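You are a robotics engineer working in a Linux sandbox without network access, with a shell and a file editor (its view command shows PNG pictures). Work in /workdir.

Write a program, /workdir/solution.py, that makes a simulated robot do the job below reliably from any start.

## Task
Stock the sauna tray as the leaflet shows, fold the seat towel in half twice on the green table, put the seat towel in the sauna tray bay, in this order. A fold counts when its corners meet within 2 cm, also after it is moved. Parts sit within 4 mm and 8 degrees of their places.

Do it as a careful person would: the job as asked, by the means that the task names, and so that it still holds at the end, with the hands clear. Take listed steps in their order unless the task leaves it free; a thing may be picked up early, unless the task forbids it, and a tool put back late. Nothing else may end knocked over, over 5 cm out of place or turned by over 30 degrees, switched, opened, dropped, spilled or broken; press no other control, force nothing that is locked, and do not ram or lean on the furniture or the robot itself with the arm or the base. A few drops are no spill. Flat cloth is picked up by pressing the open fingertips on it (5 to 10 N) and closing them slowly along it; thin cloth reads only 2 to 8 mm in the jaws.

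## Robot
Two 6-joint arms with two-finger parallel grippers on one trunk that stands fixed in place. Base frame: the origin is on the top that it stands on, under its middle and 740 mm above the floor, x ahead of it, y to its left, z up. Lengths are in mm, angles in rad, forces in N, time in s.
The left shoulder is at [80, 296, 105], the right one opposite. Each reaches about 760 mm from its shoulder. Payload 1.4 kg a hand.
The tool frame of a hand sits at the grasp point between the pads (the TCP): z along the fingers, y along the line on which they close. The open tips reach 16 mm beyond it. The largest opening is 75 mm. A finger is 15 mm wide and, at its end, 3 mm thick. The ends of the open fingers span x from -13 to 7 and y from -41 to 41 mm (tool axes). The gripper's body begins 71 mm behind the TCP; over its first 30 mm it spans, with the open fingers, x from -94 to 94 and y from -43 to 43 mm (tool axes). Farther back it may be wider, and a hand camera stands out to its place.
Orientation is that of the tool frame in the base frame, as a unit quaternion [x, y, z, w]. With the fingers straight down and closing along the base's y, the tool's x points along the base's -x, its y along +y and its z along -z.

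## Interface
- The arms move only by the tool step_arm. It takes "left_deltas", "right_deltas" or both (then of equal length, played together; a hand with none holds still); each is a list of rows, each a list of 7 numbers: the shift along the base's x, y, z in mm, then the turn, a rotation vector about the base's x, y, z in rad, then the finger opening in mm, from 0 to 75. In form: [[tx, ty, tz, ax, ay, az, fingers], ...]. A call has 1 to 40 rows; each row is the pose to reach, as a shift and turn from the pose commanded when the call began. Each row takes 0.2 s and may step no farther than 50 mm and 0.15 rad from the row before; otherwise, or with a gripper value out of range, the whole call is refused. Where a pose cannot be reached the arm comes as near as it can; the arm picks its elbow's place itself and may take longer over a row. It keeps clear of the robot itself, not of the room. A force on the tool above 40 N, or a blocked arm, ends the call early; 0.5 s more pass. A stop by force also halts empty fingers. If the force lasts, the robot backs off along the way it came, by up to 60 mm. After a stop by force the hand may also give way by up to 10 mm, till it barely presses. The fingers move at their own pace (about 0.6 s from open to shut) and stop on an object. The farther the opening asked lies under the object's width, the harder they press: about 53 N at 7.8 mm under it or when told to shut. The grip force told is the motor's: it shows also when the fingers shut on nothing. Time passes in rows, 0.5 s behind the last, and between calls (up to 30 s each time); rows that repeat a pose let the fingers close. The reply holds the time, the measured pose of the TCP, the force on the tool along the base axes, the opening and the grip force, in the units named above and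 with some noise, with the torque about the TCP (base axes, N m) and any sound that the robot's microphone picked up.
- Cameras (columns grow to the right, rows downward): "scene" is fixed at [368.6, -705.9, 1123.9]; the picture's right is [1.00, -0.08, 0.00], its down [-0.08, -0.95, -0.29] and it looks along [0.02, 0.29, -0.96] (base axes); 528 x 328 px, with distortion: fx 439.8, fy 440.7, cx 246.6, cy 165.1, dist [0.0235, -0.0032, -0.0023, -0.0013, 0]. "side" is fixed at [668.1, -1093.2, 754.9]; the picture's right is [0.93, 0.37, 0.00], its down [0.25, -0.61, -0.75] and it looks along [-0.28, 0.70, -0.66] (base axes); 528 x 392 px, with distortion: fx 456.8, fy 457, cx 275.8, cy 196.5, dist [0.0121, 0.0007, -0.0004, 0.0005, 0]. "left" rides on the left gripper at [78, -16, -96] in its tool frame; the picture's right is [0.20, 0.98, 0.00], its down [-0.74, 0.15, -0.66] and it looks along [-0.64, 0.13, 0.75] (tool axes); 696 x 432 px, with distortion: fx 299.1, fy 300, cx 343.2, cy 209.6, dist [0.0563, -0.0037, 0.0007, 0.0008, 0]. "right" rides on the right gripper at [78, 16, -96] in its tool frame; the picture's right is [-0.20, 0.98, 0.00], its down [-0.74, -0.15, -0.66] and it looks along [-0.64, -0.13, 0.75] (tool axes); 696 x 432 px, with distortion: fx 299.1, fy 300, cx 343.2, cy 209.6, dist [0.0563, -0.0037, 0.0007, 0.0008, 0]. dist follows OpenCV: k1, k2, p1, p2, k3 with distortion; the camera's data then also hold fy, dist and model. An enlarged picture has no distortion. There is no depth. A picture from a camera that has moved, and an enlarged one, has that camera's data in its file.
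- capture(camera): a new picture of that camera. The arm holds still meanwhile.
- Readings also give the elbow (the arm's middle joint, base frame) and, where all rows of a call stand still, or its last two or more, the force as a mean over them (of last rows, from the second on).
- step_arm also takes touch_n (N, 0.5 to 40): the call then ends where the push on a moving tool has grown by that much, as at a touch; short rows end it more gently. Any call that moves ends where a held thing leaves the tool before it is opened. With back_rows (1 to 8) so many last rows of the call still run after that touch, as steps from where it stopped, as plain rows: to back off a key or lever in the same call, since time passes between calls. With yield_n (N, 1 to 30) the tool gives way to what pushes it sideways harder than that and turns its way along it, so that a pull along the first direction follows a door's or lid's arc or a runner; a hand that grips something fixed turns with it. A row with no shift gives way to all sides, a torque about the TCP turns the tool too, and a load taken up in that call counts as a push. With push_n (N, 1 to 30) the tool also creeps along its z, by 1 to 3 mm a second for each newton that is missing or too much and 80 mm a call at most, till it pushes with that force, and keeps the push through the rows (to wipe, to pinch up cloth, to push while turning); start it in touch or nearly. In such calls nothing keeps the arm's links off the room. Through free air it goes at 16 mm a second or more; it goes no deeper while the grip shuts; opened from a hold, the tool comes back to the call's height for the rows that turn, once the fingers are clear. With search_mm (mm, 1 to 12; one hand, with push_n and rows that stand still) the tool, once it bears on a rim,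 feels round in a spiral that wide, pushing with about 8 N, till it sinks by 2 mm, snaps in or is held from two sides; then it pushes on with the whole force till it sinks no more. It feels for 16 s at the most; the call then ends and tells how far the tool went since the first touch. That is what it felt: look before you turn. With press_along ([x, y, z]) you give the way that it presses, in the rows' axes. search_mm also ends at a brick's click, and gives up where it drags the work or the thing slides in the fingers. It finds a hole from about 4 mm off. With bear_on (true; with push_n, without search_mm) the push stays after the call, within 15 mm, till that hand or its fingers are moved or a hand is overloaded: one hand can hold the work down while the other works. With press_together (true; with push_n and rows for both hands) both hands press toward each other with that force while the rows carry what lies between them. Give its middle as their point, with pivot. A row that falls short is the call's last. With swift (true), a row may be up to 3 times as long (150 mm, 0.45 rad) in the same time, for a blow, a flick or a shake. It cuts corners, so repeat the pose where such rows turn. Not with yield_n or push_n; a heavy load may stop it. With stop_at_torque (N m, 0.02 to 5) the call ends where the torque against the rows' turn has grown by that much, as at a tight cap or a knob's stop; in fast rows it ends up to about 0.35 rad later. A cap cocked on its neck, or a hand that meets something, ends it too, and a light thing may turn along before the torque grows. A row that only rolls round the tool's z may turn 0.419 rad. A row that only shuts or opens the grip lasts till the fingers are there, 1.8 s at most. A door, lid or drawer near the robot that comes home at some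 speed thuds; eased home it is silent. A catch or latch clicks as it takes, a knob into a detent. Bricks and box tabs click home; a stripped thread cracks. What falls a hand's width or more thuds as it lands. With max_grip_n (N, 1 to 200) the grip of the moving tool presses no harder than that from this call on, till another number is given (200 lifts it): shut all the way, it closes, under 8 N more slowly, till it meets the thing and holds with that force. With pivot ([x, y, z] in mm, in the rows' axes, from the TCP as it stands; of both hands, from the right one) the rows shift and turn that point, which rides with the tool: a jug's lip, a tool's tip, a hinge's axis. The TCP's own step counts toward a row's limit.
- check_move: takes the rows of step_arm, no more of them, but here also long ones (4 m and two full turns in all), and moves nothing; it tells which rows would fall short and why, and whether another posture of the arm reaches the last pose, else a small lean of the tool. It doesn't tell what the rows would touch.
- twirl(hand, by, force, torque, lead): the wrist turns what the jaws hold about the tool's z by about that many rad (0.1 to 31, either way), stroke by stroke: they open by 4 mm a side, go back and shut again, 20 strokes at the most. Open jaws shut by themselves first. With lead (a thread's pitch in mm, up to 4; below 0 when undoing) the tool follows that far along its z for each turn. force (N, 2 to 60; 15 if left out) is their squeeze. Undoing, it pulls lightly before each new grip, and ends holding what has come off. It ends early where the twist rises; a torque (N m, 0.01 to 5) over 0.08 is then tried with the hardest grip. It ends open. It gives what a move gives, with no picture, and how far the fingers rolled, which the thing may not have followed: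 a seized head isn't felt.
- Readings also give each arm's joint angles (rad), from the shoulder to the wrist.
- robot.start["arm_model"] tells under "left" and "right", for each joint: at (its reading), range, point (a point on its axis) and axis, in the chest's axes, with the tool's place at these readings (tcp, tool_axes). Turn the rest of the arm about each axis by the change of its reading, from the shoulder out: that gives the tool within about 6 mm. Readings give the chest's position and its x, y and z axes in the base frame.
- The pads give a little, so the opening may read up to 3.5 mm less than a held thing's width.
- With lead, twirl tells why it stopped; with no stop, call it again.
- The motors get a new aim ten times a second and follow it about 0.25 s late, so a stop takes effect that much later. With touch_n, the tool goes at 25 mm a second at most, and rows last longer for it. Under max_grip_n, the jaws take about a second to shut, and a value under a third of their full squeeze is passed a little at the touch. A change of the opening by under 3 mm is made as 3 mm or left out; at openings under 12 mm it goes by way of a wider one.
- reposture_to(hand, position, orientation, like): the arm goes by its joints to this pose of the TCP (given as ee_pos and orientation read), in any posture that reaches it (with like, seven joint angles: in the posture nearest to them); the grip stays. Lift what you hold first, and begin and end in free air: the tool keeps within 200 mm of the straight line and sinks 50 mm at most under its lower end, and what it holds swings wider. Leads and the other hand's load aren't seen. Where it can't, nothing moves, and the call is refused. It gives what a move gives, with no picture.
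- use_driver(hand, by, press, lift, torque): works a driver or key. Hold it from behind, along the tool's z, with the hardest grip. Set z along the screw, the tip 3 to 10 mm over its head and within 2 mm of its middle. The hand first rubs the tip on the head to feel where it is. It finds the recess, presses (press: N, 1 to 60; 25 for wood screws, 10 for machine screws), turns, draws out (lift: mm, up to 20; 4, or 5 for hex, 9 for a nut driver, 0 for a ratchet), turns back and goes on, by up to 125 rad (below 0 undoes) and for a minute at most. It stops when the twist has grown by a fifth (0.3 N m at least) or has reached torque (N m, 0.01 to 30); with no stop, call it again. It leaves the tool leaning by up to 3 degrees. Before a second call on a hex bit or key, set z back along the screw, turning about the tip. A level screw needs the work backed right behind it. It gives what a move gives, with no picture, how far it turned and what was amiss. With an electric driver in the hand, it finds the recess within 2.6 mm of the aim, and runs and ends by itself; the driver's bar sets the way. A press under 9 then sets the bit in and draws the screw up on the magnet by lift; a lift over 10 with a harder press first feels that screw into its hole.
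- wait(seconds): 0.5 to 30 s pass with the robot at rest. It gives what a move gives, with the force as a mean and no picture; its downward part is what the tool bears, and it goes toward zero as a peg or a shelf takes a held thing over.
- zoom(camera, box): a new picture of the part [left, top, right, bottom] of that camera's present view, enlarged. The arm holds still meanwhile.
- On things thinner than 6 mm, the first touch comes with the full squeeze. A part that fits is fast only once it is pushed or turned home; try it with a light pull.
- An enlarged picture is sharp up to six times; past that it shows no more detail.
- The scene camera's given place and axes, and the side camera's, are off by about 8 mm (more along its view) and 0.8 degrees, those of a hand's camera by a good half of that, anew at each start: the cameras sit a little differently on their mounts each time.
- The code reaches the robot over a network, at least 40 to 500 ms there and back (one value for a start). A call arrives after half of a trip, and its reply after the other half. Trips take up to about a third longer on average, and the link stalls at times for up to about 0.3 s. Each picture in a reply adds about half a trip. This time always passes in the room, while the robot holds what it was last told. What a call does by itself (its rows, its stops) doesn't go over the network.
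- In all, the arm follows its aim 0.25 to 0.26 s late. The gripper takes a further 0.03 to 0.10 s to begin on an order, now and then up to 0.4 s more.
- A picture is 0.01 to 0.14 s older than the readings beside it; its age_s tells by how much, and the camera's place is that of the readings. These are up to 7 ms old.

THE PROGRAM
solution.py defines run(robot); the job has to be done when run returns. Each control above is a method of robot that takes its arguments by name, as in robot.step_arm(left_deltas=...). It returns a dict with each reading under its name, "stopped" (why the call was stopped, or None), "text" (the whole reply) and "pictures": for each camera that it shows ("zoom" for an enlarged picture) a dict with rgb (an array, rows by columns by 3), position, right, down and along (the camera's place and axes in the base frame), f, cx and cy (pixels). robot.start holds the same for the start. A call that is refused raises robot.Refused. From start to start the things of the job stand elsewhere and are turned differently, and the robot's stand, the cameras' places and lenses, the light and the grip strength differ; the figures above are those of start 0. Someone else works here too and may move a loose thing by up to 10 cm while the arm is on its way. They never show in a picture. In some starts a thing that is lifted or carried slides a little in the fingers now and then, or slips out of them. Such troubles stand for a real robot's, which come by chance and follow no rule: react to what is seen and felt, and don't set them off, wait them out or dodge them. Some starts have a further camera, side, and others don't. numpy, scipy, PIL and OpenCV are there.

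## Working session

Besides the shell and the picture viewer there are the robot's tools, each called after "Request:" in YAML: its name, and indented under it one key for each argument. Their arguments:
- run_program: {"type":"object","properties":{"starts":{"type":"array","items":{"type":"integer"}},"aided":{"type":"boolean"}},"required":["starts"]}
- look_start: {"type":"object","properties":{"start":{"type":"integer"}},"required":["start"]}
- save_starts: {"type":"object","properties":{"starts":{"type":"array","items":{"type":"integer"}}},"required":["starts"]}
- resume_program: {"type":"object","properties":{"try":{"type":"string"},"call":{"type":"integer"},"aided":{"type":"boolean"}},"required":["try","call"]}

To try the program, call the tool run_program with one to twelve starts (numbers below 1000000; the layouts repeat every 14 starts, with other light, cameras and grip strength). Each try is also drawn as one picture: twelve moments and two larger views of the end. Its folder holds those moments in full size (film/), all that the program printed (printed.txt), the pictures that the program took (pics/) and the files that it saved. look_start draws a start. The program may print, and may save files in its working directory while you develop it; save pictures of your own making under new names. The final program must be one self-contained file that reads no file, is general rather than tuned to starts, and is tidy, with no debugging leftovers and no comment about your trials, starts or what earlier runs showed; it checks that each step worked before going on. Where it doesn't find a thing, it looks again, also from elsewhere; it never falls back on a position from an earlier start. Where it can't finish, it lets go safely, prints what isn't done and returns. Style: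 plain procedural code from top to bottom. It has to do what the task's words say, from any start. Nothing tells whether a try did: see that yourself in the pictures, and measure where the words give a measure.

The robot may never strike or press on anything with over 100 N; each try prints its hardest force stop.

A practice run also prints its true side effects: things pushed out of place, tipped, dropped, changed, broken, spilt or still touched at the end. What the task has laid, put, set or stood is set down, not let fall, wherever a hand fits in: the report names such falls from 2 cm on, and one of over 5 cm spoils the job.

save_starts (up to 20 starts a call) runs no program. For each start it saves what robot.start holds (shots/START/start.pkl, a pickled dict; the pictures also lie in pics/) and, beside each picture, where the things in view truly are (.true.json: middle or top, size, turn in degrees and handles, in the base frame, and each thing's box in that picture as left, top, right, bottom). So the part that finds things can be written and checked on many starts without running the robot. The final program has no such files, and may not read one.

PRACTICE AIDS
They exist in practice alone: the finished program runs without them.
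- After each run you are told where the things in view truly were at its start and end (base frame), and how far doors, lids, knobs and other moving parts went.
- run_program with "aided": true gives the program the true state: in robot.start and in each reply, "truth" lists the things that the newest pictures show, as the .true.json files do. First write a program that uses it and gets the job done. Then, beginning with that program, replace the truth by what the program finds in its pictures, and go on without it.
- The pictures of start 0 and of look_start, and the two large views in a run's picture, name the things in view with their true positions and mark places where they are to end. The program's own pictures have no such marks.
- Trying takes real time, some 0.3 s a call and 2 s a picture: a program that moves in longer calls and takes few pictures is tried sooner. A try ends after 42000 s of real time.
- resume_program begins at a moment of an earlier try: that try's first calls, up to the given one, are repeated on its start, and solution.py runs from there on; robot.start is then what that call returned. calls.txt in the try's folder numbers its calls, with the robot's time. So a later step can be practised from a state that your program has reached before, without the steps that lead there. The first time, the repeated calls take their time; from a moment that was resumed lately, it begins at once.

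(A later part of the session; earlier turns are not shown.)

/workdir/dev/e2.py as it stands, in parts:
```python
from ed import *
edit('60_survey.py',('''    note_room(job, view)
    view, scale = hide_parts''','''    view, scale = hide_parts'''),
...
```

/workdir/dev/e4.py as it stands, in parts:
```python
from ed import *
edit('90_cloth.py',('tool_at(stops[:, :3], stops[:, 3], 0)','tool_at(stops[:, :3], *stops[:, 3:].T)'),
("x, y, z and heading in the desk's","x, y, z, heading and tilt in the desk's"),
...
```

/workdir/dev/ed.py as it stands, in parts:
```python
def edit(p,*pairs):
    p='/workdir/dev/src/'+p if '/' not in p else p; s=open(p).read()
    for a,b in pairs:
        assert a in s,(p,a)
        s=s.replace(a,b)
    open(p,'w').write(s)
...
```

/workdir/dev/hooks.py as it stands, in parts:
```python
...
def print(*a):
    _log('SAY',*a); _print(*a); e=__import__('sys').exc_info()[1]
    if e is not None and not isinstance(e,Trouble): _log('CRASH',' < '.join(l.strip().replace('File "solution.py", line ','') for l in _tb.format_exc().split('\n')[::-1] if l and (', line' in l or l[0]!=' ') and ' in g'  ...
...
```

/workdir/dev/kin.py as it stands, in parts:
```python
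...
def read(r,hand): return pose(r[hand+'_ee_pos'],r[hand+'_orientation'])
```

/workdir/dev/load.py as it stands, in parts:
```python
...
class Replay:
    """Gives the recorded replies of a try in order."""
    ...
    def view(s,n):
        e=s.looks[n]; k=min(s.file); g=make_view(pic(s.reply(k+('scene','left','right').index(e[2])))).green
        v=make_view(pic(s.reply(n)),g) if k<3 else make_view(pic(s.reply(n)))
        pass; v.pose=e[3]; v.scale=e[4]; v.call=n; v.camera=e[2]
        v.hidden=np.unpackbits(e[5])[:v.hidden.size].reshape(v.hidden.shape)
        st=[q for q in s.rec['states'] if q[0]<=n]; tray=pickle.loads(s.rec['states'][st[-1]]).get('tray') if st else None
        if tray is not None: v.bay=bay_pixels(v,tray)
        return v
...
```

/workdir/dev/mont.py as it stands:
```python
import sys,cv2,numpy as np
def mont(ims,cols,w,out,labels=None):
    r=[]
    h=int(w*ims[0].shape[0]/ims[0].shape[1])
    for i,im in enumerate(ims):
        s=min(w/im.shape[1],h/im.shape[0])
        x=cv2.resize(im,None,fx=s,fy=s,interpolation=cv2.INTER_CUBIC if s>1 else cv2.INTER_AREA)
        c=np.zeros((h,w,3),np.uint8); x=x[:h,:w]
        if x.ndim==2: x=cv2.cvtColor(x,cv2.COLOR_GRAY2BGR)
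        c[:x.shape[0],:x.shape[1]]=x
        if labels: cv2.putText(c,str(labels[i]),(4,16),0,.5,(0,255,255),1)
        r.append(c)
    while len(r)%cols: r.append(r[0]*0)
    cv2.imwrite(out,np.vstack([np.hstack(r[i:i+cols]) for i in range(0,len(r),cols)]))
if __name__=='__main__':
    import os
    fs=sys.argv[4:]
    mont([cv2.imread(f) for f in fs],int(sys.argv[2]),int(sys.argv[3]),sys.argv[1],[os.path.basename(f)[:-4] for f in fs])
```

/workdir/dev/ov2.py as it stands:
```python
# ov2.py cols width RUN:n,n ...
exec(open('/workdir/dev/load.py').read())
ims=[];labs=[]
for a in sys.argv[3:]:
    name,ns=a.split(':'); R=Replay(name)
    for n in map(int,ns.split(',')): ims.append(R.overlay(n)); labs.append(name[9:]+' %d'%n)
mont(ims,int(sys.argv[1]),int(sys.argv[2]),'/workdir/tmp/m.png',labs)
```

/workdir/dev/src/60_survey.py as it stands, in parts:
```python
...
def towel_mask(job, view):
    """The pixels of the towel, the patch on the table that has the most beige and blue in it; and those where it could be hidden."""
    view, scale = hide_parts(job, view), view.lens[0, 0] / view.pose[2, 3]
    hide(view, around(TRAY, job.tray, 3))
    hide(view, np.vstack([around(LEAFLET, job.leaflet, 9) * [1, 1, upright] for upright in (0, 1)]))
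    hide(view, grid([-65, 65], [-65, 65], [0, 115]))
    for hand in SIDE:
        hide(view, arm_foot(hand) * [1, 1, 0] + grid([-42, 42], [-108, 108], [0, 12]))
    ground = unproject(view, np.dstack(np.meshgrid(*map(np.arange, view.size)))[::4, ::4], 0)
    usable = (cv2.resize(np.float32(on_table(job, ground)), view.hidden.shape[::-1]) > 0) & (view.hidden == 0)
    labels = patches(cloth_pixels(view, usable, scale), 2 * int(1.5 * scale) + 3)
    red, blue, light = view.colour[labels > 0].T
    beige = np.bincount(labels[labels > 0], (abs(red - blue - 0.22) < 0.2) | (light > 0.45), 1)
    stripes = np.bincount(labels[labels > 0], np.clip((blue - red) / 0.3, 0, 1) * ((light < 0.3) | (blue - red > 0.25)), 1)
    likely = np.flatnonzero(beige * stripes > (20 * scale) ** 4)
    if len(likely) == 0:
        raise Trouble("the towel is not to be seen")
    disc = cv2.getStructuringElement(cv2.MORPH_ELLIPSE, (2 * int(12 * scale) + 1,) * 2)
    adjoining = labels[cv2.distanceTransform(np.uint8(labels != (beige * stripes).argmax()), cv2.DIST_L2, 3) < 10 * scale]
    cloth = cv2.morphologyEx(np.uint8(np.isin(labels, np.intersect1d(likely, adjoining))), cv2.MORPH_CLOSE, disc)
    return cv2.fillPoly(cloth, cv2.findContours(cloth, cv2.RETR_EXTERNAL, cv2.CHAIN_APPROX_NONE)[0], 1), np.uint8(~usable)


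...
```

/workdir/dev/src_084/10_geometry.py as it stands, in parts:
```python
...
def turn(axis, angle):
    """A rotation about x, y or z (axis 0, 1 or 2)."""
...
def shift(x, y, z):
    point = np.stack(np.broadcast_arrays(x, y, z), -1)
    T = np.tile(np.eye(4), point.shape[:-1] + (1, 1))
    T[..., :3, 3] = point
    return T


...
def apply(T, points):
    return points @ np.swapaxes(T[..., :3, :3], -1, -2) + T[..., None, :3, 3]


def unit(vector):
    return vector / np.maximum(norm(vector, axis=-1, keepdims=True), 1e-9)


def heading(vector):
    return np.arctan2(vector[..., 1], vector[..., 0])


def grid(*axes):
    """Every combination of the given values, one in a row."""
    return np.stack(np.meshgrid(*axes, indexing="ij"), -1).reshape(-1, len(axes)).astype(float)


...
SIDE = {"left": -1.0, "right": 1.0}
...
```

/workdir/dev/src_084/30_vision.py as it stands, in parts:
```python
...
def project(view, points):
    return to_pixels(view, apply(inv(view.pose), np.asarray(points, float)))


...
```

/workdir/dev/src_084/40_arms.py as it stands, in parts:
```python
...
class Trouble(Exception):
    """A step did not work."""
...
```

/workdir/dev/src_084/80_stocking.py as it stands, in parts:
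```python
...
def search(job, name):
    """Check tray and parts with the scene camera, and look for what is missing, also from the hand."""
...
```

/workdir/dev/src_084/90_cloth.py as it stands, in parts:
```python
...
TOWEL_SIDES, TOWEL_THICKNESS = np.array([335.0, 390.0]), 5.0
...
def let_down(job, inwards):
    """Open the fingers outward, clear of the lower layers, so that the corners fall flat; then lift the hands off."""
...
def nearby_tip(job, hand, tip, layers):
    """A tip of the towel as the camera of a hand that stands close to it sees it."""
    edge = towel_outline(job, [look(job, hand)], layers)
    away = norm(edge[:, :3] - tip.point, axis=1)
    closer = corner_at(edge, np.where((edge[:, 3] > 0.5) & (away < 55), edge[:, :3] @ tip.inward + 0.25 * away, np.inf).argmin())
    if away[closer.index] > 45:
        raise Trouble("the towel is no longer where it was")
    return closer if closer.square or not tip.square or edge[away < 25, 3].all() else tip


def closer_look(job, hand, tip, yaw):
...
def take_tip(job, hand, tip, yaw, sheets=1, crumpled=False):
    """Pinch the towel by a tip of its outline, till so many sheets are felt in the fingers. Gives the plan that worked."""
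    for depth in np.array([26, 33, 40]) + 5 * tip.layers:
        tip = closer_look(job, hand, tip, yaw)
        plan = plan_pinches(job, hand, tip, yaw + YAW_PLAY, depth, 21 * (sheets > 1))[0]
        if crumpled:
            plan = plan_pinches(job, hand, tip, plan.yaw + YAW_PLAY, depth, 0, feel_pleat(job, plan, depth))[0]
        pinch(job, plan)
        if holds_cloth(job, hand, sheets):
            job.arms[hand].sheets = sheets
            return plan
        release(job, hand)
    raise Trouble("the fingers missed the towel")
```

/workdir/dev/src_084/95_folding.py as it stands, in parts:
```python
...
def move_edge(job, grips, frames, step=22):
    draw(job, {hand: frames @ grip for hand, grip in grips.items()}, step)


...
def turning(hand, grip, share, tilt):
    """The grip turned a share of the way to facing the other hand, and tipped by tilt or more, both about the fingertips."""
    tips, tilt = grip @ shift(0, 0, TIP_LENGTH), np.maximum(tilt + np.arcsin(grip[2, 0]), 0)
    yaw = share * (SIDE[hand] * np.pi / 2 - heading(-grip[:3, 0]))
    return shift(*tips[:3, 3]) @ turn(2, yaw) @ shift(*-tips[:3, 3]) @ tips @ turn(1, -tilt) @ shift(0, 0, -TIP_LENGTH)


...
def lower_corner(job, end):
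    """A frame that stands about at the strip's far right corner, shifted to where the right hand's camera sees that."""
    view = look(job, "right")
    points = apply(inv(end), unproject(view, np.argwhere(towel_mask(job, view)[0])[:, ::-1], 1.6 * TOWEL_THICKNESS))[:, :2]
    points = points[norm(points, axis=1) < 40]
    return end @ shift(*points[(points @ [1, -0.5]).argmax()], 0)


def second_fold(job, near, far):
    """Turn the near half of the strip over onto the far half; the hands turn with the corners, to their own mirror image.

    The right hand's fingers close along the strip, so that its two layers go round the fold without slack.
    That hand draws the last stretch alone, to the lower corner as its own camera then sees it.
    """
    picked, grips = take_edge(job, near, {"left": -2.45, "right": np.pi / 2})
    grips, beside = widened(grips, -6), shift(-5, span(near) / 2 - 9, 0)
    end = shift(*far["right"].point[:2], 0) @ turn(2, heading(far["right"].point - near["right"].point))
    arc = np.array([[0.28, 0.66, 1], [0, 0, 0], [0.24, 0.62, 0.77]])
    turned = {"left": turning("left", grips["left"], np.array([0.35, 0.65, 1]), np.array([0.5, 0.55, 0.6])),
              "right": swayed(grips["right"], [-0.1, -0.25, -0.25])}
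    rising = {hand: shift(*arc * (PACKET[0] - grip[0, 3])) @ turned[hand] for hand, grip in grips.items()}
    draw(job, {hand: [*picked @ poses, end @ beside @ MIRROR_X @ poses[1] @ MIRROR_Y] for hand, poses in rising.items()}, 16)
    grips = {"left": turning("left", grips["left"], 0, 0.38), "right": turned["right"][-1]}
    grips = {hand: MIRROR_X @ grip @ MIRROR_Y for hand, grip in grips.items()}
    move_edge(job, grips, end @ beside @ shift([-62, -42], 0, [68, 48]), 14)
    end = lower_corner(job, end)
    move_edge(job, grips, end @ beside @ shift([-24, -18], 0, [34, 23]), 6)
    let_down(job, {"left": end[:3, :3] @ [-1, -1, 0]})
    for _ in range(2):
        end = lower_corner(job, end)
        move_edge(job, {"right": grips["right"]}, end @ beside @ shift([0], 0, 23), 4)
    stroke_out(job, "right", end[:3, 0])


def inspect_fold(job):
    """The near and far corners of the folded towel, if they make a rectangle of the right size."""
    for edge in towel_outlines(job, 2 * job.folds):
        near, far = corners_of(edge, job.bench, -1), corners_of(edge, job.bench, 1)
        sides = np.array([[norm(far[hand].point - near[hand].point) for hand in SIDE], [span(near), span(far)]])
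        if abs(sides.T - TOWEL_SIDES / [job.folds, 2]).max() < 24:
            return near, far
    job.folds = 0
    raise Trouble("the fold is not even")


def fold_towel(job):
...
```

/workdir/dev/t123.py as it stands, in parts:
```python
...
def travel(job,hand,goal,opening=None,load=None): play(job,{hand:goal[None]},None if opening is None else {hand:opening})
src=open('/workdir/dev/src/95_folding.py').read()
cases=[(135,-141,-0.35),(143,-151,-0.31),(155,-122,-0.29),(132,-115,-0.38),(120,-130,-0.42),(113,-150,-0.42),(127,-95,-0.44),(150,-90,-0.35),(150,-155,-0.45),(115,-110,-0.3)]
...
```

View /workdir/tmp/m1.png

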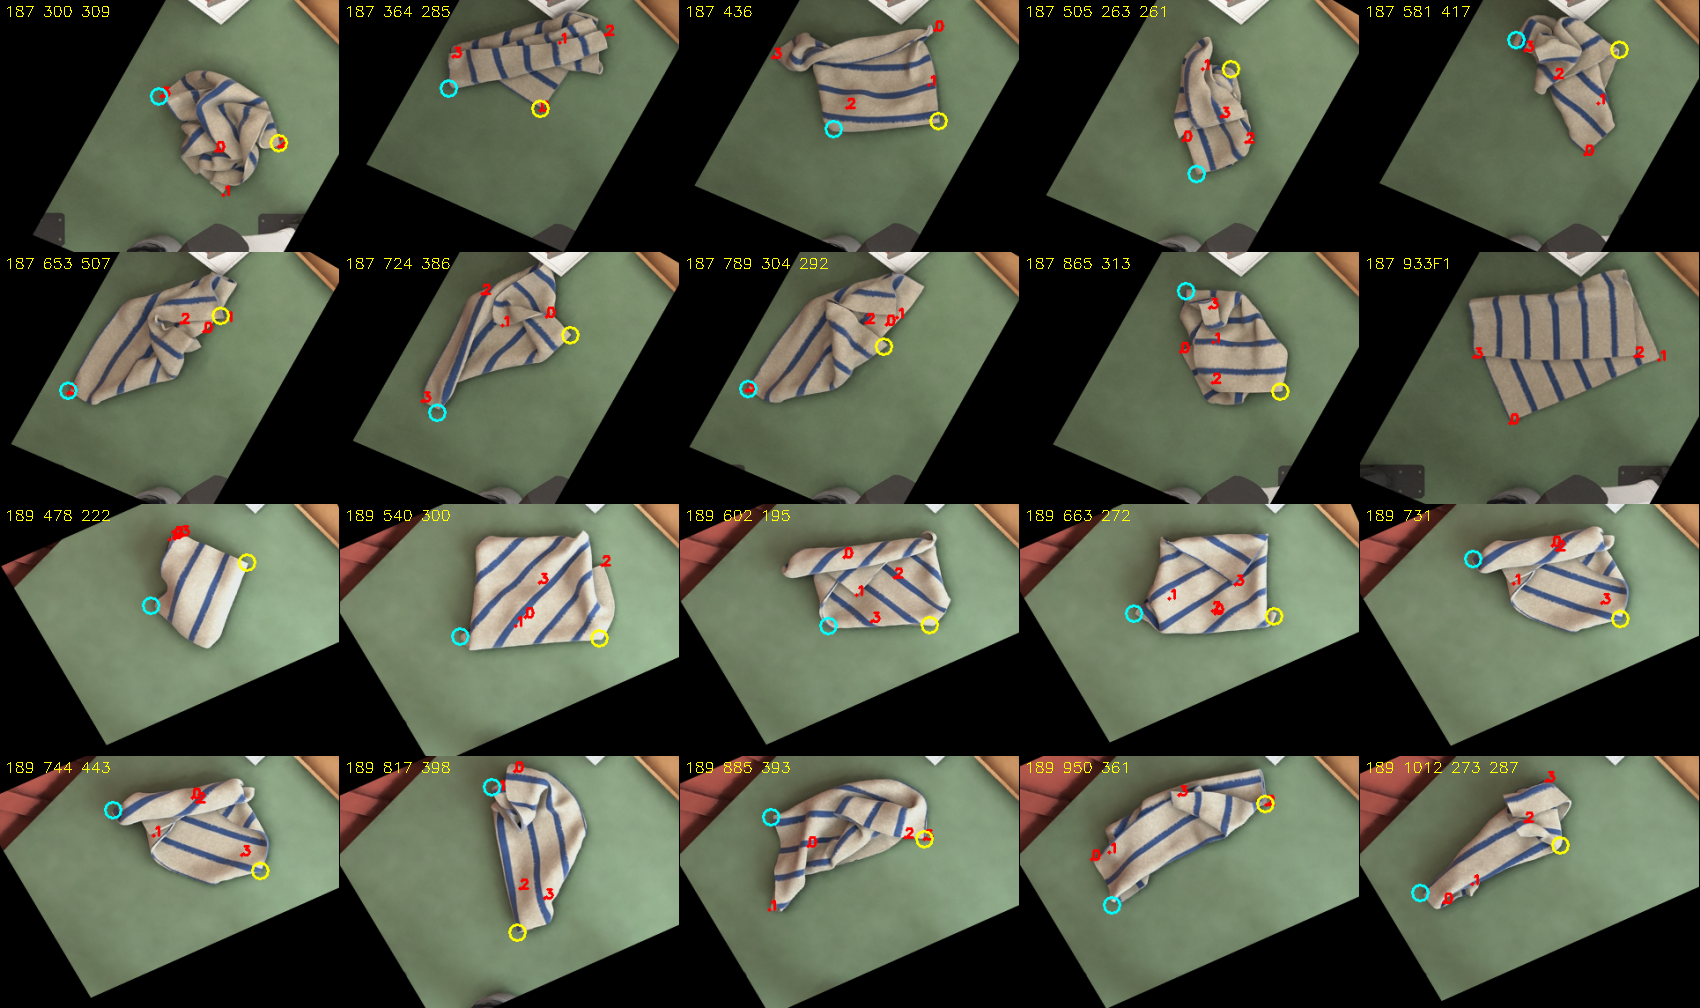

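View /workdir/tmp/m.png

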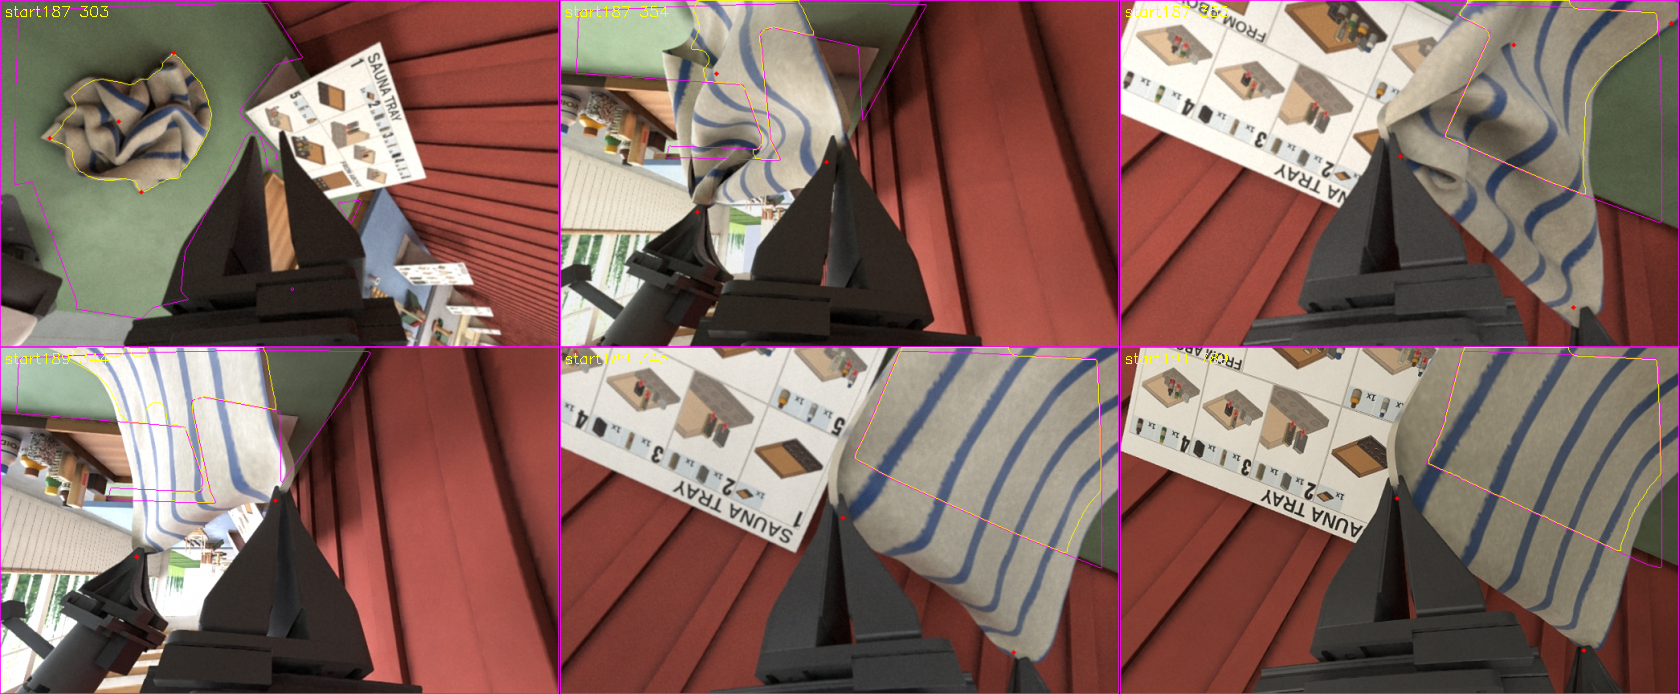

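```bash
cd /workdir/dev && python - <<'EOF'
from ed import *
edit('60_survey.py',('job.leaflet, 9) * [1, 1, upright]','job.leaflet, 11) * [1, 1, upright]'))
edit('90_cloth.py',
('''        raise Trouble("the towel is no longer where it was")
    return closer''','''        raise Trouble("the towel is no longer where it was")
    if layers > 1:
        closer.inward = tip.inward
    return closer'''),
('''            job.arms[hand].sheets = sheets
''','''            job.arms[hand].sheets = min(sheets, 2)
'''))
edit('95_folding.py',
('''    That hand draws the last stretch alone, to the lower corner as its own camera then sees it.
''','''    Both hands draw the fold taut, towards the lower corner as the right one's camera sees it; that one lets go last.
'''),
('''    grips = {"left": turning("left", grips["left"], 0, 0.38), "right"''','''    grips = {"left": shift(0, 5, 0) @ turning("left", grips["left"], 0, 0.38), "right"'''),
('''    move_edge(job, grips, end @ beside @ shift([-62, -42], 0, [68, 48]), 14)
    end = lower_corner(job, end)
    move_edge(job, grips, end @ beside @ shift([-24, -18], 0, [34, 23]), 6)
    let_down(job, {"left": end[:3, :3] @ [-1, -1, 0]})
    for _ in range(2):
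        end = lower_corner(job, end)
        move_edge(job, {"right": grips["right"]}, end @ beside @ shift([0], 0, 23), 4)
''','''    move_edge(job, grips, end @ beside @ shift([-58, -36], 0, [70, 54]), 14)
    for stops in (shift([-15, -6], 0, [46, 30]), shift([-2], 0, 23)):
        end = lower_corner(job, end)
        move_edge(job, grips, end @ beside @ stops, 5)
    let_down(job, {"left": end[:3, :3] @ [-1, -1, 0]})
    end = lower_corner(job, end)
    move_edge(job, {"right": grips["right"]}, end @ beside @ shift([-1], 0, 23), 4)
'''),
('''        if abs(sides.T - TOWEL_SIDES / [job.folds, 2]).max() < 24:
            return near, far
''','''        if abs(sides.T - TOWEL_SIDES / [job.folds, 2]).max() < 24:
            ahead = turn(2, heading(far["right"].point - near["right"].point))[:3, :3]
            for hand, side in SIDE.items():
                near[hand].inward, far[hand].inward = unit(grid([1, -1], [side], [0])) @ ahead.T
            return near, far
'''))
EOF
cd ..; grep -vE " step | look " runs/084_start180/log.txt | sed -n 1,200p | grep -iE "pumice|SAY" | head -30 | cut -c1-190; echo; grep -iE "tray" runs/084_start186/log.txt | grep -v " right " | cut -c1-190 | head -20
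```

```text
12 t12   locate 12 scene tray col 0.88 share 0.77 moved 16.1 -19.9 15.7 | -0.2 0.9 0.3 
62 t99   locate 62 scene tray col 0.88 share 0.89 moved 11.7 -14.1 10.3 | 0.5 -0.6 -0.1 
96 t138  tray -4.2 9.6 -0.2 foot 13.0 -7.3 14.2 tilt -9.2 -6.0 -0.7
119 t172  tray -3.3 7.3 1.1 foot 3.5 0.3 13.0 tilt 9.8 7.7 0.1
140 t207  tray -2.4 8.8 0.3 foot 13.0 -8.1 13.9 tilt -9.1 -5.0 0.4
189 t288   locate 189 scene tray col 0.81 share 0.86 moved 12.0 -9.8 10.3 | 0.5 -0.6 -0.1 
211 t311   locate 211 scene tray col 0.81 share 0.86 moved 12.0 -9.8 10.3 | 0.5 -0.6 -0.1 
234 t335   locate 234 scene tray col 0.81 share 0.86 moved 12.0 -9.8 10.3 | 0.5 -0.6 -0.1 
257 t359   locate 257 scene tray col 0.81 share 0.86 moved 12.0 -9.8 10.4 | 0.5 -0.6 -0.1 
300 t417  tray -2.7 8.8 0.4 foot 12.2 -8.2 13.8 tilt -9.1 -8.5 -0.2
321 t452  tray 0.4 4.3 -0.3 foot 5.7 -1.0 19.8 tilt 10.7 -1.0 -0.2
342 t488  tray -3.0 7.7 1.7 foot 9.7 -2.4 10.4 tilt 13.3 -3.4 -119.7
365 t534  tray -3.9 8.0 0.5 foot 12.2 -0.4 14.9 tilt 13.4 -1.7 -104.8
388 t568  tray -1.1 4.0 -2.1 foot 4.3 -0.5 15.6 tilt 8.0 -7.8 0.5
590 t930   locate 590 scene tray col 0.66 share 0.37 moved 1.9 5.8 5.3 | -0.1 0.5 3.4 
590 t930 SAY Trying again: the tray is not to be seen.
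596 t932   locate 596 scene tray col 0.67 share 0.37 moved 1.6 6.1 4.7 | -0.0 0.5 3.4 
596 t932 SAY Trying again: the tray is not to be seen.
601 t932   locate 601 scene tray col 0.66 share 0.36 moved 2.5 5.5 5.8 | -0.1 0.6 3.4 
601 t932 SAY Trying again: the tray is not to be seen.
```

```bash
cd /workdir && ls runs/084_start180 runs/084_start180/pics | head -20; wc -l runs/084_start180/log.txt;  sed -n 135,208p dev/src/60_survey.py
```

```text
runs/084_start180:
calls.txt
film
film.png
log.txt
pics
printed.txt
rec.pkl
solution.py

runs/084_start180/pics:
000_left.json
000_left.png
000_right.json
000_right.png
000_scene.json
000_scene.png
000_side.json
000_side.png
001_scene.json
2393 runs/084_start180/log.txt
    """The best sighting of a part, in any of its stances, within reach of a point, or None."""
    part = PARTS[name]
    poses, scores = candidates(job, view, name, places_round(point, reach, 4 if reach < 30 else 8))
    sightings, stance = [], np.round(poses[:, 2, :3]) @ [1, 2, 3]
    for each in set(stance[scores > scores.max(initial=0) - 0.25]):
        for pose in distinct(part, poses[stance == each], scores[stance == each], 12, 3):
            sightings.append(locate(view, part, pose, resting_doubt(part, pose, 3, 0.12)))
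    return max(sightings, key=merit, default=None)


def standing(job, part, found):
    """A sighting's merit; less on the block, whose pockets look like parts."""
    return merit(found) - 0.2 * (ground(job, middle_of(part, found.pose)) > TRAY_FLOOR)


def glimpses(job, views, name):
    """The few poses of a part that are most worth a closer look. Each view comes with the places that it shows."""
    part, sightings = PARTS[name], []
    poses, scores = map(np.concatenate, zip(*[candidates(job, view, name, spots) for view, spots in views]))
    for pose in distinct(part, poses, scores, 0.7 * part.size[2], 24):
        view = min(views, key=lambda each: norm(each[1] - middle_of(part, pose), axis=1).min())[0]
        sightings.append(locate(hide_parts(job, view, pose), part, pose, resting_doubt(part, pose, 5, 0.15)))
    for view, _ in views:
        view.likeness.clear()
    scores = np.array([standing(job, part, found) - 0.006 * rank for rank, found in enumerate(sightings)])
    return distinct(part, np.array([found.pose for found in sightings]), scores, 1.2 * part.size[2], min((scores > 0.55).sum(), 3))


def find_parts(job, camera, least=1.03):
    """Look all over the table for the parts whose places are not known; a sighting with less than the least merit may be kept as a hint."""
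    places = places_round((400, -200), 650, 8)
    places = places[(on_table(job, places) > 0) & (norm(places - arm_foot("right"), axis=1) < 720)]
    whole = hide_parts(job, look(job, camera))
    eye = whole.pose[:3, 3]
    places = places[norm(places - eye, axis=1) < 2.2 * eye[2]]
    pixels = project(whole, places[:, None] + [[0, 0, 20], [0, 0, 40]])
    busy = sample(likeness(whole, "table") + whole.hidden, pixels, 1).min(1) < 0.3
    busy &= distance(np.c_[places + [0, 0, 20], np.zeros(len(places))][:, None], list(job.fixtures.values())) > 0
    tile_size = whole.size / (4.5 if camera == "scene" else 2)
    tiles, views = np.floor(pixels[:, 0] / tile_size), []
    for tile in np.unique(tiles[busy], axis=0):
        if (tiles[busy] == tile).all(1).sum() > 3:
            spots, rays = places[(tiles == tile).all(1)], unproject(whole, (tile + grid([-0.3, 1.3], [-0.3, 1.3])) * tile_size, 20) - eye
            view = look(job, camera, eye + unit(rays) * norm(spots.mean(0) - eye))
            hide(view, around(LEAFLET, job.leaflet, 5))
            views.append((view, spots))
    for name in reversed(PARTS):
        part, best, best_score = PARTS[name], None, 0
        for glimpse in [] if name in job.poses or not views else glimpses(job, views, name):
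            close = hide_parts(job, look(job, camera, around(part, glimpse, 30)), glimpse)
            found = find_near(job, close, name, middle_of(part, glimpse), 16)
            if found and standing(job, part, found) > best_score:
                best, best_score = found.pose, standing(job, part, found)
            if best_score > 1.28:
                break
        if best_score > least:
            job.poses[name] = best
        elif best_score > 0.72:
            job.hints.append(middle_of(part, best))


def cloth_pixels(view, usable, scale):
    """The pixels that are clearly neither table nor shadow, grown to the sharpest edge round them."""
    red, blue, light = cv2.split(view.colour)
    table = view.bare
    nearby = cv2.blur(np.float32(np.dstack([light * table * usable, table * usable])), (int(60 * scale) + 9,) * 2)
    light = light - np.minimum(nearby[..., 0] / (nearby[..., 1] + 0.02), 0)
    warmth = red + blue + 0.3 * np.minimum(light, 0)
    shadow = (warmth < 0.1) & (blue - red < 0.2) & (light < -0.3)
    cloth = ~table & (view.rgb.min(2) < 235) & ((warmth > 0.2) & (light > -0.4) | (blue - red > 0.28))
    seeds = np.int32(cv2.erode(np.uint8(table | shadow | ~usable), None) + 2 * cv2.erode(np.uint8(cloth & usable), None))
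    labels = cv2.watershed(np.uint8(np.clip(view.colour * [200, 200, 90] + [90, 90, 160], 0, 255)), seeds)
    return (labels != 1) & usable
```

```bash
cd /workdir && grep -n "^def \|^[A-Z_]* =" dev/src/30_vision.py | cut -c1-110; grep -n "def fit_edges" -A62 dev/src/30_vision.py | cut -d- -f2-
```

```text
5:def patches(mask, size):
10:def bare_table(rgb, colour):
21:def make_view(picture, green=None):
48:def to_pixels(view, points):
53:def project(view, points):
57:def unproject(view, pixels, height):
64:def sample(image, pixels, outside=0):
73:def hide(view, points):
82:def bay_pixels(view, tray):
92:def in_sight(view, pixels):
96:def roughness(view):
104:def likeness(view, name):
123:def colour_scores(view, thing, poses, thinning=1):
150:def outline(view, thing, pose):
172:def edge_pixels(view, edges, pose):
179:def edge_scores(view, edges, poses, blur):
190:def fit_edges(view, thing, pose, expected, doubt, reach):
222:def doubt_about(pose, centre, shifts, turns):
229:DRAWS = np.vstack([np.zeros(6), np.random.default_rng(0).normal(size=(399, 6))])
232:def match_edges(view, thing, pose, spread):
240:def locate(view, thing, expected, doubt):
190:def fit_edges(view, thing, pose, expected, doubt, reach):
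    """Move a pose till the thing's edges lie on the picture's, searching about reach pixels across them.

    Gives the pose, the information that the picture holds about it, and the share of the edges
    in sight that was found.
    """
    length = 2 if thing.edges is not None else np.clip(3 * view.scale, 2, 7)
    for width in np.geomspace(reach, 1, 10):
        edges = outline(view, thing, pose)
        pixels, along, across = edge_pixels(view, edges, pose)
        steps = np.arange(-2.5 * width - 1.5, 2.5 * width + 1.6, 0.5)
        lines = pixels[:, None] + across[:, None] * steps[:, None]
        profile = np.mean([sample(view.rgb, lines + k * along[:, None]) for k in np.linspace(-length, length, 7)], 0)
        change, grey = profile[:, 2:] - profile[:, :-2], unit(profile[:, 1:-1] + 8)
        lighter = (change * grey).sum(2, keepdims=True)
        slope = np.hypot(lighter[..., 0], 2 * norm(change - lighter * grey, axis=2)) / np.sqrt(profile.mean((1, 2)) + 10)[:, None]
        before, middle, after = slope[:, :-2], slope[:, 1:-1], slope[:, 2:]
        peaks = (middle >= before) * (middle >= after) * np.sqrt(middle) * np.exp(-0.5 * (steps[2:-2] / width) ** 2)
        best = np.arange(len(edges)), peaks.argmax(1)
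        bend = np.minimum(before[best] - 2 * middle[best] + after[best], -1e-6)
        offset = steps[2:-2][best[1]] + np.clip(0.25 * (before[best] - after[best]) / bend, -0.5, 0.5)
        seen = in_sight(view, lines[:, [0, -1]]).all(1)
        weight = seen * (peaks[best] > 0) * np.minimum(middle[best] / 0.7, 1) ** 2 / (1 + (1.5 * offset / width) ** 2)
        nudged = project(view, apply(pose @ to_pose(np.eye(6) * 1e-4), edges[:, :3]))
        jacobian = ((nudged - pixels) * across).sum(-1).T / 1e-4
        trust = (1 if thing.edges is not None else 0.25 / (1 + (0.5 * view.scale) ** 2)) / width
        information = trust * jacobian.T @ (jacobian * weight[:, None])
        pull = trust * jacobian.T @ (weight * offset) - inv(doubt) @ to_vector(inv(expected) @ pose)
        pose = pose @ to_pose(np.linalg.solve(information + inv(doubt), pull))
    return pose, information, weight.sum() / max(seen.sum(), 20)


def doubt_about(pose, centre, shifts, turns):
    """The covariance, in the pose's frame, of shifts along and turns about the axes of the pose centre."""
    spread = np.r_[np.broadcast_to(shifts, 3), np.broadcast_to(turns, 3)]
    moves = to_vector(inv(pose) @ centre @ to_pose(np.diag(spread) * 1e-3) @ inv(centre) @ pose) * 1e3
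    return moves.T @ moves


DRAWS = np.vstack([np.zeros(6), np.random.default_rng(0).normal(size=(399, 6))])


def match_edges(view, thing, pose, spread):
    """The pose at which the thing's edges fall best on the picture's, among those that the spread (a matrix) allows."""
    for scale, blur in ((1, 4), (0.5, 3), (0.23, 2)):
        poses = pose @ to_pose(scale * np.vstack([np.roll(DRAWS, k, 1) for k in range(3)]) @ spread.T)
        pose = poses[edge_scores(view, thing.edges, poses, blur).argmax()]
    return pose


def locate(view, thing, expected, doubt):
    """Find a thing near its expected pose; doubt is that pose's covariance in its own frame."""
    pose, spread = expected, np.linalg.cholesky(doubt + 1e-10 * np.eye(6))
    for scale in (1.4, 0.7, 0.35, 0.2):
        poses = pose @ to_pose(scale * np.roll(DRAWS, int(scale * 10), 1) @ spread.T)
        cost = (to_vector(inv(expected) @ poses) @ inv(spread).T) ** 2
        pose = poses[(colour_scores(view, thing, poses) - 0.004 * cost.sum(1)).argmax()]
    if thing.edges is not None:
        pose = match_edges(view, thing, pose, 0.3 * spread)
    pose, information, share = fit_edges(view, thing, pose, expected, doubt + 1e-10 * np.eye(6), 4)
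    return SimpleNamespace(pose=pose, information=information, share=share,
                           colour=colour_scores(view, thing, pose[None])[0])
```

```bash
cd /workdir && grep -aE "SAY|PLAN|TAKE|SEARCH|LOOK_OVER" runs/084_start180/log.txt | cut -c1-120 | head -24; n=$(grep -a SAY runs/084_start180/log.txt | head -1 | cut -d' ' -f1); awk -v n=$n '$1>=n-8 && $1<=n' runs/084_start180/log.txt | grep -a -E "pumice|step" | cut -c1-170 | head -20; grep -aE "SAY|PLAN" runs/084_start186/log.txt | head -14 | cut -c1-100
```

```text
58 t78 LOOK_OVER pumice stone
147 t140 PLAN pumice stone relay 12 t90 h59 w20
147 t140 TAKE
149 t146 SAY Trying again: the pumice stone is no longer where it was.
286 t251 SAY Trying again: the pumice stone is not to be seen.
329 t276 LOOK_OVER pumice stone
331 t281 PLAN pumice stone relay 11 t-77 h11 w20
331 t281 TAKE
333 t287 SAY Trying again: the pumice stone is no longer where it was.
442 t358 LOOK_OVER pumice stone
444 t363 PLAN pumice stone relay 12 t-77 h19 w20
444 t363 TAKE
446 t368 SAY Trying again: the pumice stone is no longer where it was.
528 t422 LOOK_OVER pumice stone
530 t427 PLAN pumice stone relay 10 t90 h51 w20
530 t427 TAKE
532 t434 SAY Trying again: the pumice stone is no longer where it was.
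589 t471 LOOK_OVER pumice stone
591 t476 PLAN pumice stone relay 5 t18 h67 w42
591 t476 TAKE
596 t491 SAY Stopped because the pumice stone is no longer where it was. Not done: the pumice stone is not stocked; the 
143 t134   locate 140 right pumice stone col 0.39 share 0.45 moved -0.2 -2.8 -6.6 | -1.8 -0.0 0.0 err 295.1 197.9 -17.2
143 t134   locate 140 right pumice stone col 0.04 share 0.17 moved 2.0 0.0 -0.4 | -0.0 -1.5 -0.0 err 310.7 197.1 -28.0
143 t134   locate 140 right pumice stone col -0.02 share 0.00 moved 0.0 0.0 0.0 | 0.0 0.0 -0.0 err 302.0 198.0 -0.5
143 t134   locate 140 right pumice stone col 0.05 share 0.20 moved -1.1 -0.1 -2.0 | -0.0 -0.4 -0.0 err 316.0 204.6 -28.1
143 t134   locate 140 right pumice stone col 0.02 share 0.08 moved -0.0 0.2 0.9 | 3.5 -0.0 -0.0 err 317.2 203.9 -17.0
143 t134   locate 140 right pumice stone col 0.07 share 0.09 moved -0.9 0.4 -0.0 | 0.0 -0.0 -0.1 err 318.1 205.0 -0.5
143 t134   locate 140 right pumice stone col 0.07 share 0.06 moved -1.3 0.0 0.1 | -0.0 -0.4 0.0 err 303.4 206.5 -28.0
143 t134   locate 140 right pumice stone col 0.27 share 0.45 moved 3.3 1.3 0.2 | 0.0 0.0 5.0 err 248.8 184.1 -0.3
143 t134   locate 140 right pumice stone col 0.06 share 0.09 moved -2.7 -0.1 -0.1 | -0.0 1.3 -0.0 err 300.2 205.7 -28.1
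143 t134   locate 140 right pumice stone col 0.04 share 0.13 moved 0.3 -0.0 0.0 | -0.0 -0.3 0.0 err 326.0 214.0 -28.0
143 t134   locate 140 right pumice stone col 0.04 share 0.06 moved -0.0 1.3 -0.1 | 1.1 0.0 0.0 err 301.5 198.2 -17.0
143 t134   locate 140 right pumice stone col 0.04 share 0.08 moved -0.1 -1.6 -0.0 | 1.1 -0.0 0.0 err 315.7 213.4 -17.1
143 t134   locate 140 right pumice stone col 0.03 share 0.10 moved 1.9 0.0 -0.2 | 0.0 -2.0 0.0 err 334.6 214.1 -28.0
143 t134   locate 140 right pumice stone col 0.04 share 0.10 moved 0.8 0.0 0.2 | -0.0 -2.1 -0.0 err 334.6 214.1 -28.0
143 t134   locate 140 right pumice stone col 0.03 share 0.08 moved -0.1 2.6 0.0 | 0.1 0.0 0.0 err 308.2 212.2 -17.1
143 t134   locate 142 right pumice stone col 0.24 share 0.13 moved 2.5 -2.8 0.0 | 0.0 -0.0 -1.9 err 193.7 205.8 -0.5
143 t134   locate 140 right pumice stone col 0.02 share 0.23 moved 0.0 -1.5 -1.2 | -8.7 0.0 0.0 err 253.3 186.4 -17.0
143 t134   locate 140 right pumice stone col 0.19 share 0.28 moved 0.1 -0.1 2.0 | -0.8 0.0 0.0 err 255.9 182.6 -16.9
143 t134   locate 141 right pumice stone col 0.04 share 0.05 moved -5.8 -0.1 -0.1 | -0.0 3.8 0.0 err 339.5 219.9 -28.1
143 t134   locate 140 right pumice stone col 0.03 share 0.28 moved -3.8 -0.0 -1.1 | 0.0 5.5 -0.0 err 285.2 102.9 -28.0
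55 t82 PLAN pumice stone relay 12 t90 h43 w20
57 t89 SAY Trying again: the pumice stone is no longer where it was.
82 t113 PLAN pumice stone pocket 15 t0 h59 w20
108 t155 PLAN nail brush pocket 15 t12 h61 w24
129 t188 PLAN soap pocket 7 t30 h62 w24
152 t223 PLAN sand timer relay 6 t90 h74 w30
166 t248 PLAN sand timer relay 8 t78 h90 w30
183 t276 PLAN sand timer pocket 14 t24 h74 w18
185 t281 SAY Trying again: the sand timer is no longer where it was.
205 t300 PLAN sand timer pocket 13 t36 h74 w18
207 t304 SAY Trying again: the sand timer is no longer where it was.
228 t324 PLAN sand timer pocket 9 t24 h74 w18
230 t328 SAY Trying again: the sand timer is no longer where it was.
251 t348 PLAN sand timer pocket 9 t36 h74 w18
```

```bash
cd /workdir && cat > dev/t148.py <<'EOF'
# t148.py RUN part: the sightings of a part that lie near its truth, and the best false ones, by picture
import sys,re
best={}
for l in open('/workdir/runs/%s/log.txt'%sys.argv[1]):
    m=re.search(r'locate (\d+) (\w+) %s col (\S+) share (\S+) .* err (\S+) (\S+) (\S+)'%sys.argv[2],l)
    if m:
        n,cam,c,s,*e=m.groups(); e=[float(x) for x in e]; true=max(map(abs,e))<12; k=(int(n),cam,true)
        if float(c)+float(s)>best.get(k,(-9,))[0]: best[k]=(round(float(c)+float(s),2),c,s,e)
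lo,hi=(int(x) for x in sys.argv[3:5])
for k,v in sorted(best.items()):
    if lo<=k[0]<=hi and (k[2] or v[0]>0.95): print(*k,*v)
EOF
python dev/t148.py 084_start180 "pumice stone" 0 335; python dev/t148.py 084_start180 "pumice stone" 575 600;  python dev/t148.py 084_start186 "sand timer" 180 256;python - <<'EOF'
exec(open('/workdir/dev/load.py').read())
R=Replay('084_start180'); ims=[];labs=[]
for n in sorted(R.looks):
    v=R.view(n) if n<335 and (n<60 or n%1==0) else None
    if v is None: continue
    u=project(v,np.array([[128,-384,60.]]))[0]
    if (u>10).all() and (u<v.size-10).all() and apply(inv(v.pose),np.array([[128,-384,60.]]))[0,2]>0: print(n,v.camera,u.round(),'hidden',v.hidden[int(u[1]),int(u[0])],end='; ')
EOF
```

```text
22 scene False 1.23 0.55 0.68 [-320.7, 262.5, -17.0]
79 scene False 1.22 0.54 0.68 [-328.9, 270.3, -17.0]
102 right False 1.03 0.44 0.59 [297.6, 194.0, -17.1]
144 right False 1.02 0.44 0.58 [296.7, 187.6, -17.2]
147 right False 1.04 0.48 0.56 [295.1, 192.2, -17.4]
169 scene False 0.96 0.61 0.35 [-25.4, -16.5, -17.0]
171 scene False 1.23 0.54 0.69 [-281.2, 222.4, -17.0]
190 right False 1.01 0.42 0.59 [305.2, 199.1, -28.0]
307 scene False 1.22 0.54 0.68 [-320.6, 262.1, -17.0]
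328 right False 1.06 0.41 0.65 [298.5, 186.8, -17.2]
183 right True 1.41 0.64 0.77 [5.5, -2.3, -0.5]
185 right True 0.67 0.10 0.57 [2.3, -2.4, -0.0]
201 scene False 1.15 0.68 0.47 [-12.3, 76.9, -56.1]
201 scene True 1.39 0.79 0.60 [2.3, 0.3, -1.0]
203 scene True 1.36 0.74 0.62 [3.0, -0.2, -1.1]
205 right True 1.6 0.73 0.87 [3.1, -4.8, -1.1]
207 right True 0.09 -0.02 0.11 [10.5, -4.8, -0.9]
223 scene False 1.15 0.68 0.47 [-12.3, 76.7, -56.1]
223 scene True 1.41 0.67 0.74 [2.7, 0.3, -1.0]
225 scene True 1.39 0.74 0.65 [2.9, -0.3, -1.1]
228 right True 1.61 0.77 0.84 [4.0, -3.6, -1.2]
230 right True 0.7 0.09 0.61 [2.5, -5.2, -1.2]
246 scene False 1.17 0.69 0.48 [-12.4, 76.6, -56.1]
246 scene True 1.38 0.79 0.59 [2.3, 0.3, -1.0]
248 scene True 1.36 0.74 0.62 [2.9, -0.1, -1.0]
251 right True 1.66 0.79 0.87 [3.4, -4.5, -1.4]
253 right True 0.14 -0.00 0.14 [9.9, -4.6, -1.1]
11 scene [334. 169.] hidden 0; 12 scene [502. 232.] hidden 0; 13 scene [335. 168.] hidden 0; 14 scene [335. 168.] hidden 0; 20 scene [381. 125.] hidden 0; 24 scene [516. 116.] hidden 0; 38 scene [231. 184.] hidden 0; 39 scene [335. 168.] hidden 0; 61 scene [333. 167.] hidden 0; 62 scene [498. 228.] hidden 0; 63 scene [333. 167.] hidden 0; 64 scene [508. 108.] hidden 0; 71 scene [333. 167.] hidden 0; 77 scene [376. 122.] hidden 0; 85 right [166.  70.] hidden 0; 86 right [237. 101.] hidden 0; 89 right [324. 140.] hidden 0; 91 right [74. 76.] hidden 0; 92 right [ 91. 111.] hidden 0; 153 scene [333. 167.] hidden 0; 154 scene [498. 228.] hidden 0; 155 scene [333. 167.] hidden 0; 156 scene [508. 108.] hidden 0; 163 scene [333. 167.] hidden 0; 169 scene [376. 122.] hidden 0; 289 scene [333. 167.] hidden 0; 290 scene [498. 228.] hidden 0; 291 scene [333. 167.] hidden 0; 292 scene [508. 108.] hidden 0; 299 scene [333.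 167.] hidden 0; 305 scene [376. 122.] hidden 0; 
```

```bash
cd /workdir && python dev/ov2.py 4 425 084_start180:20,22,89,147 084_start186:183,185,207,230,590,257 084_start180:85,91
```

```text
(no output)
```

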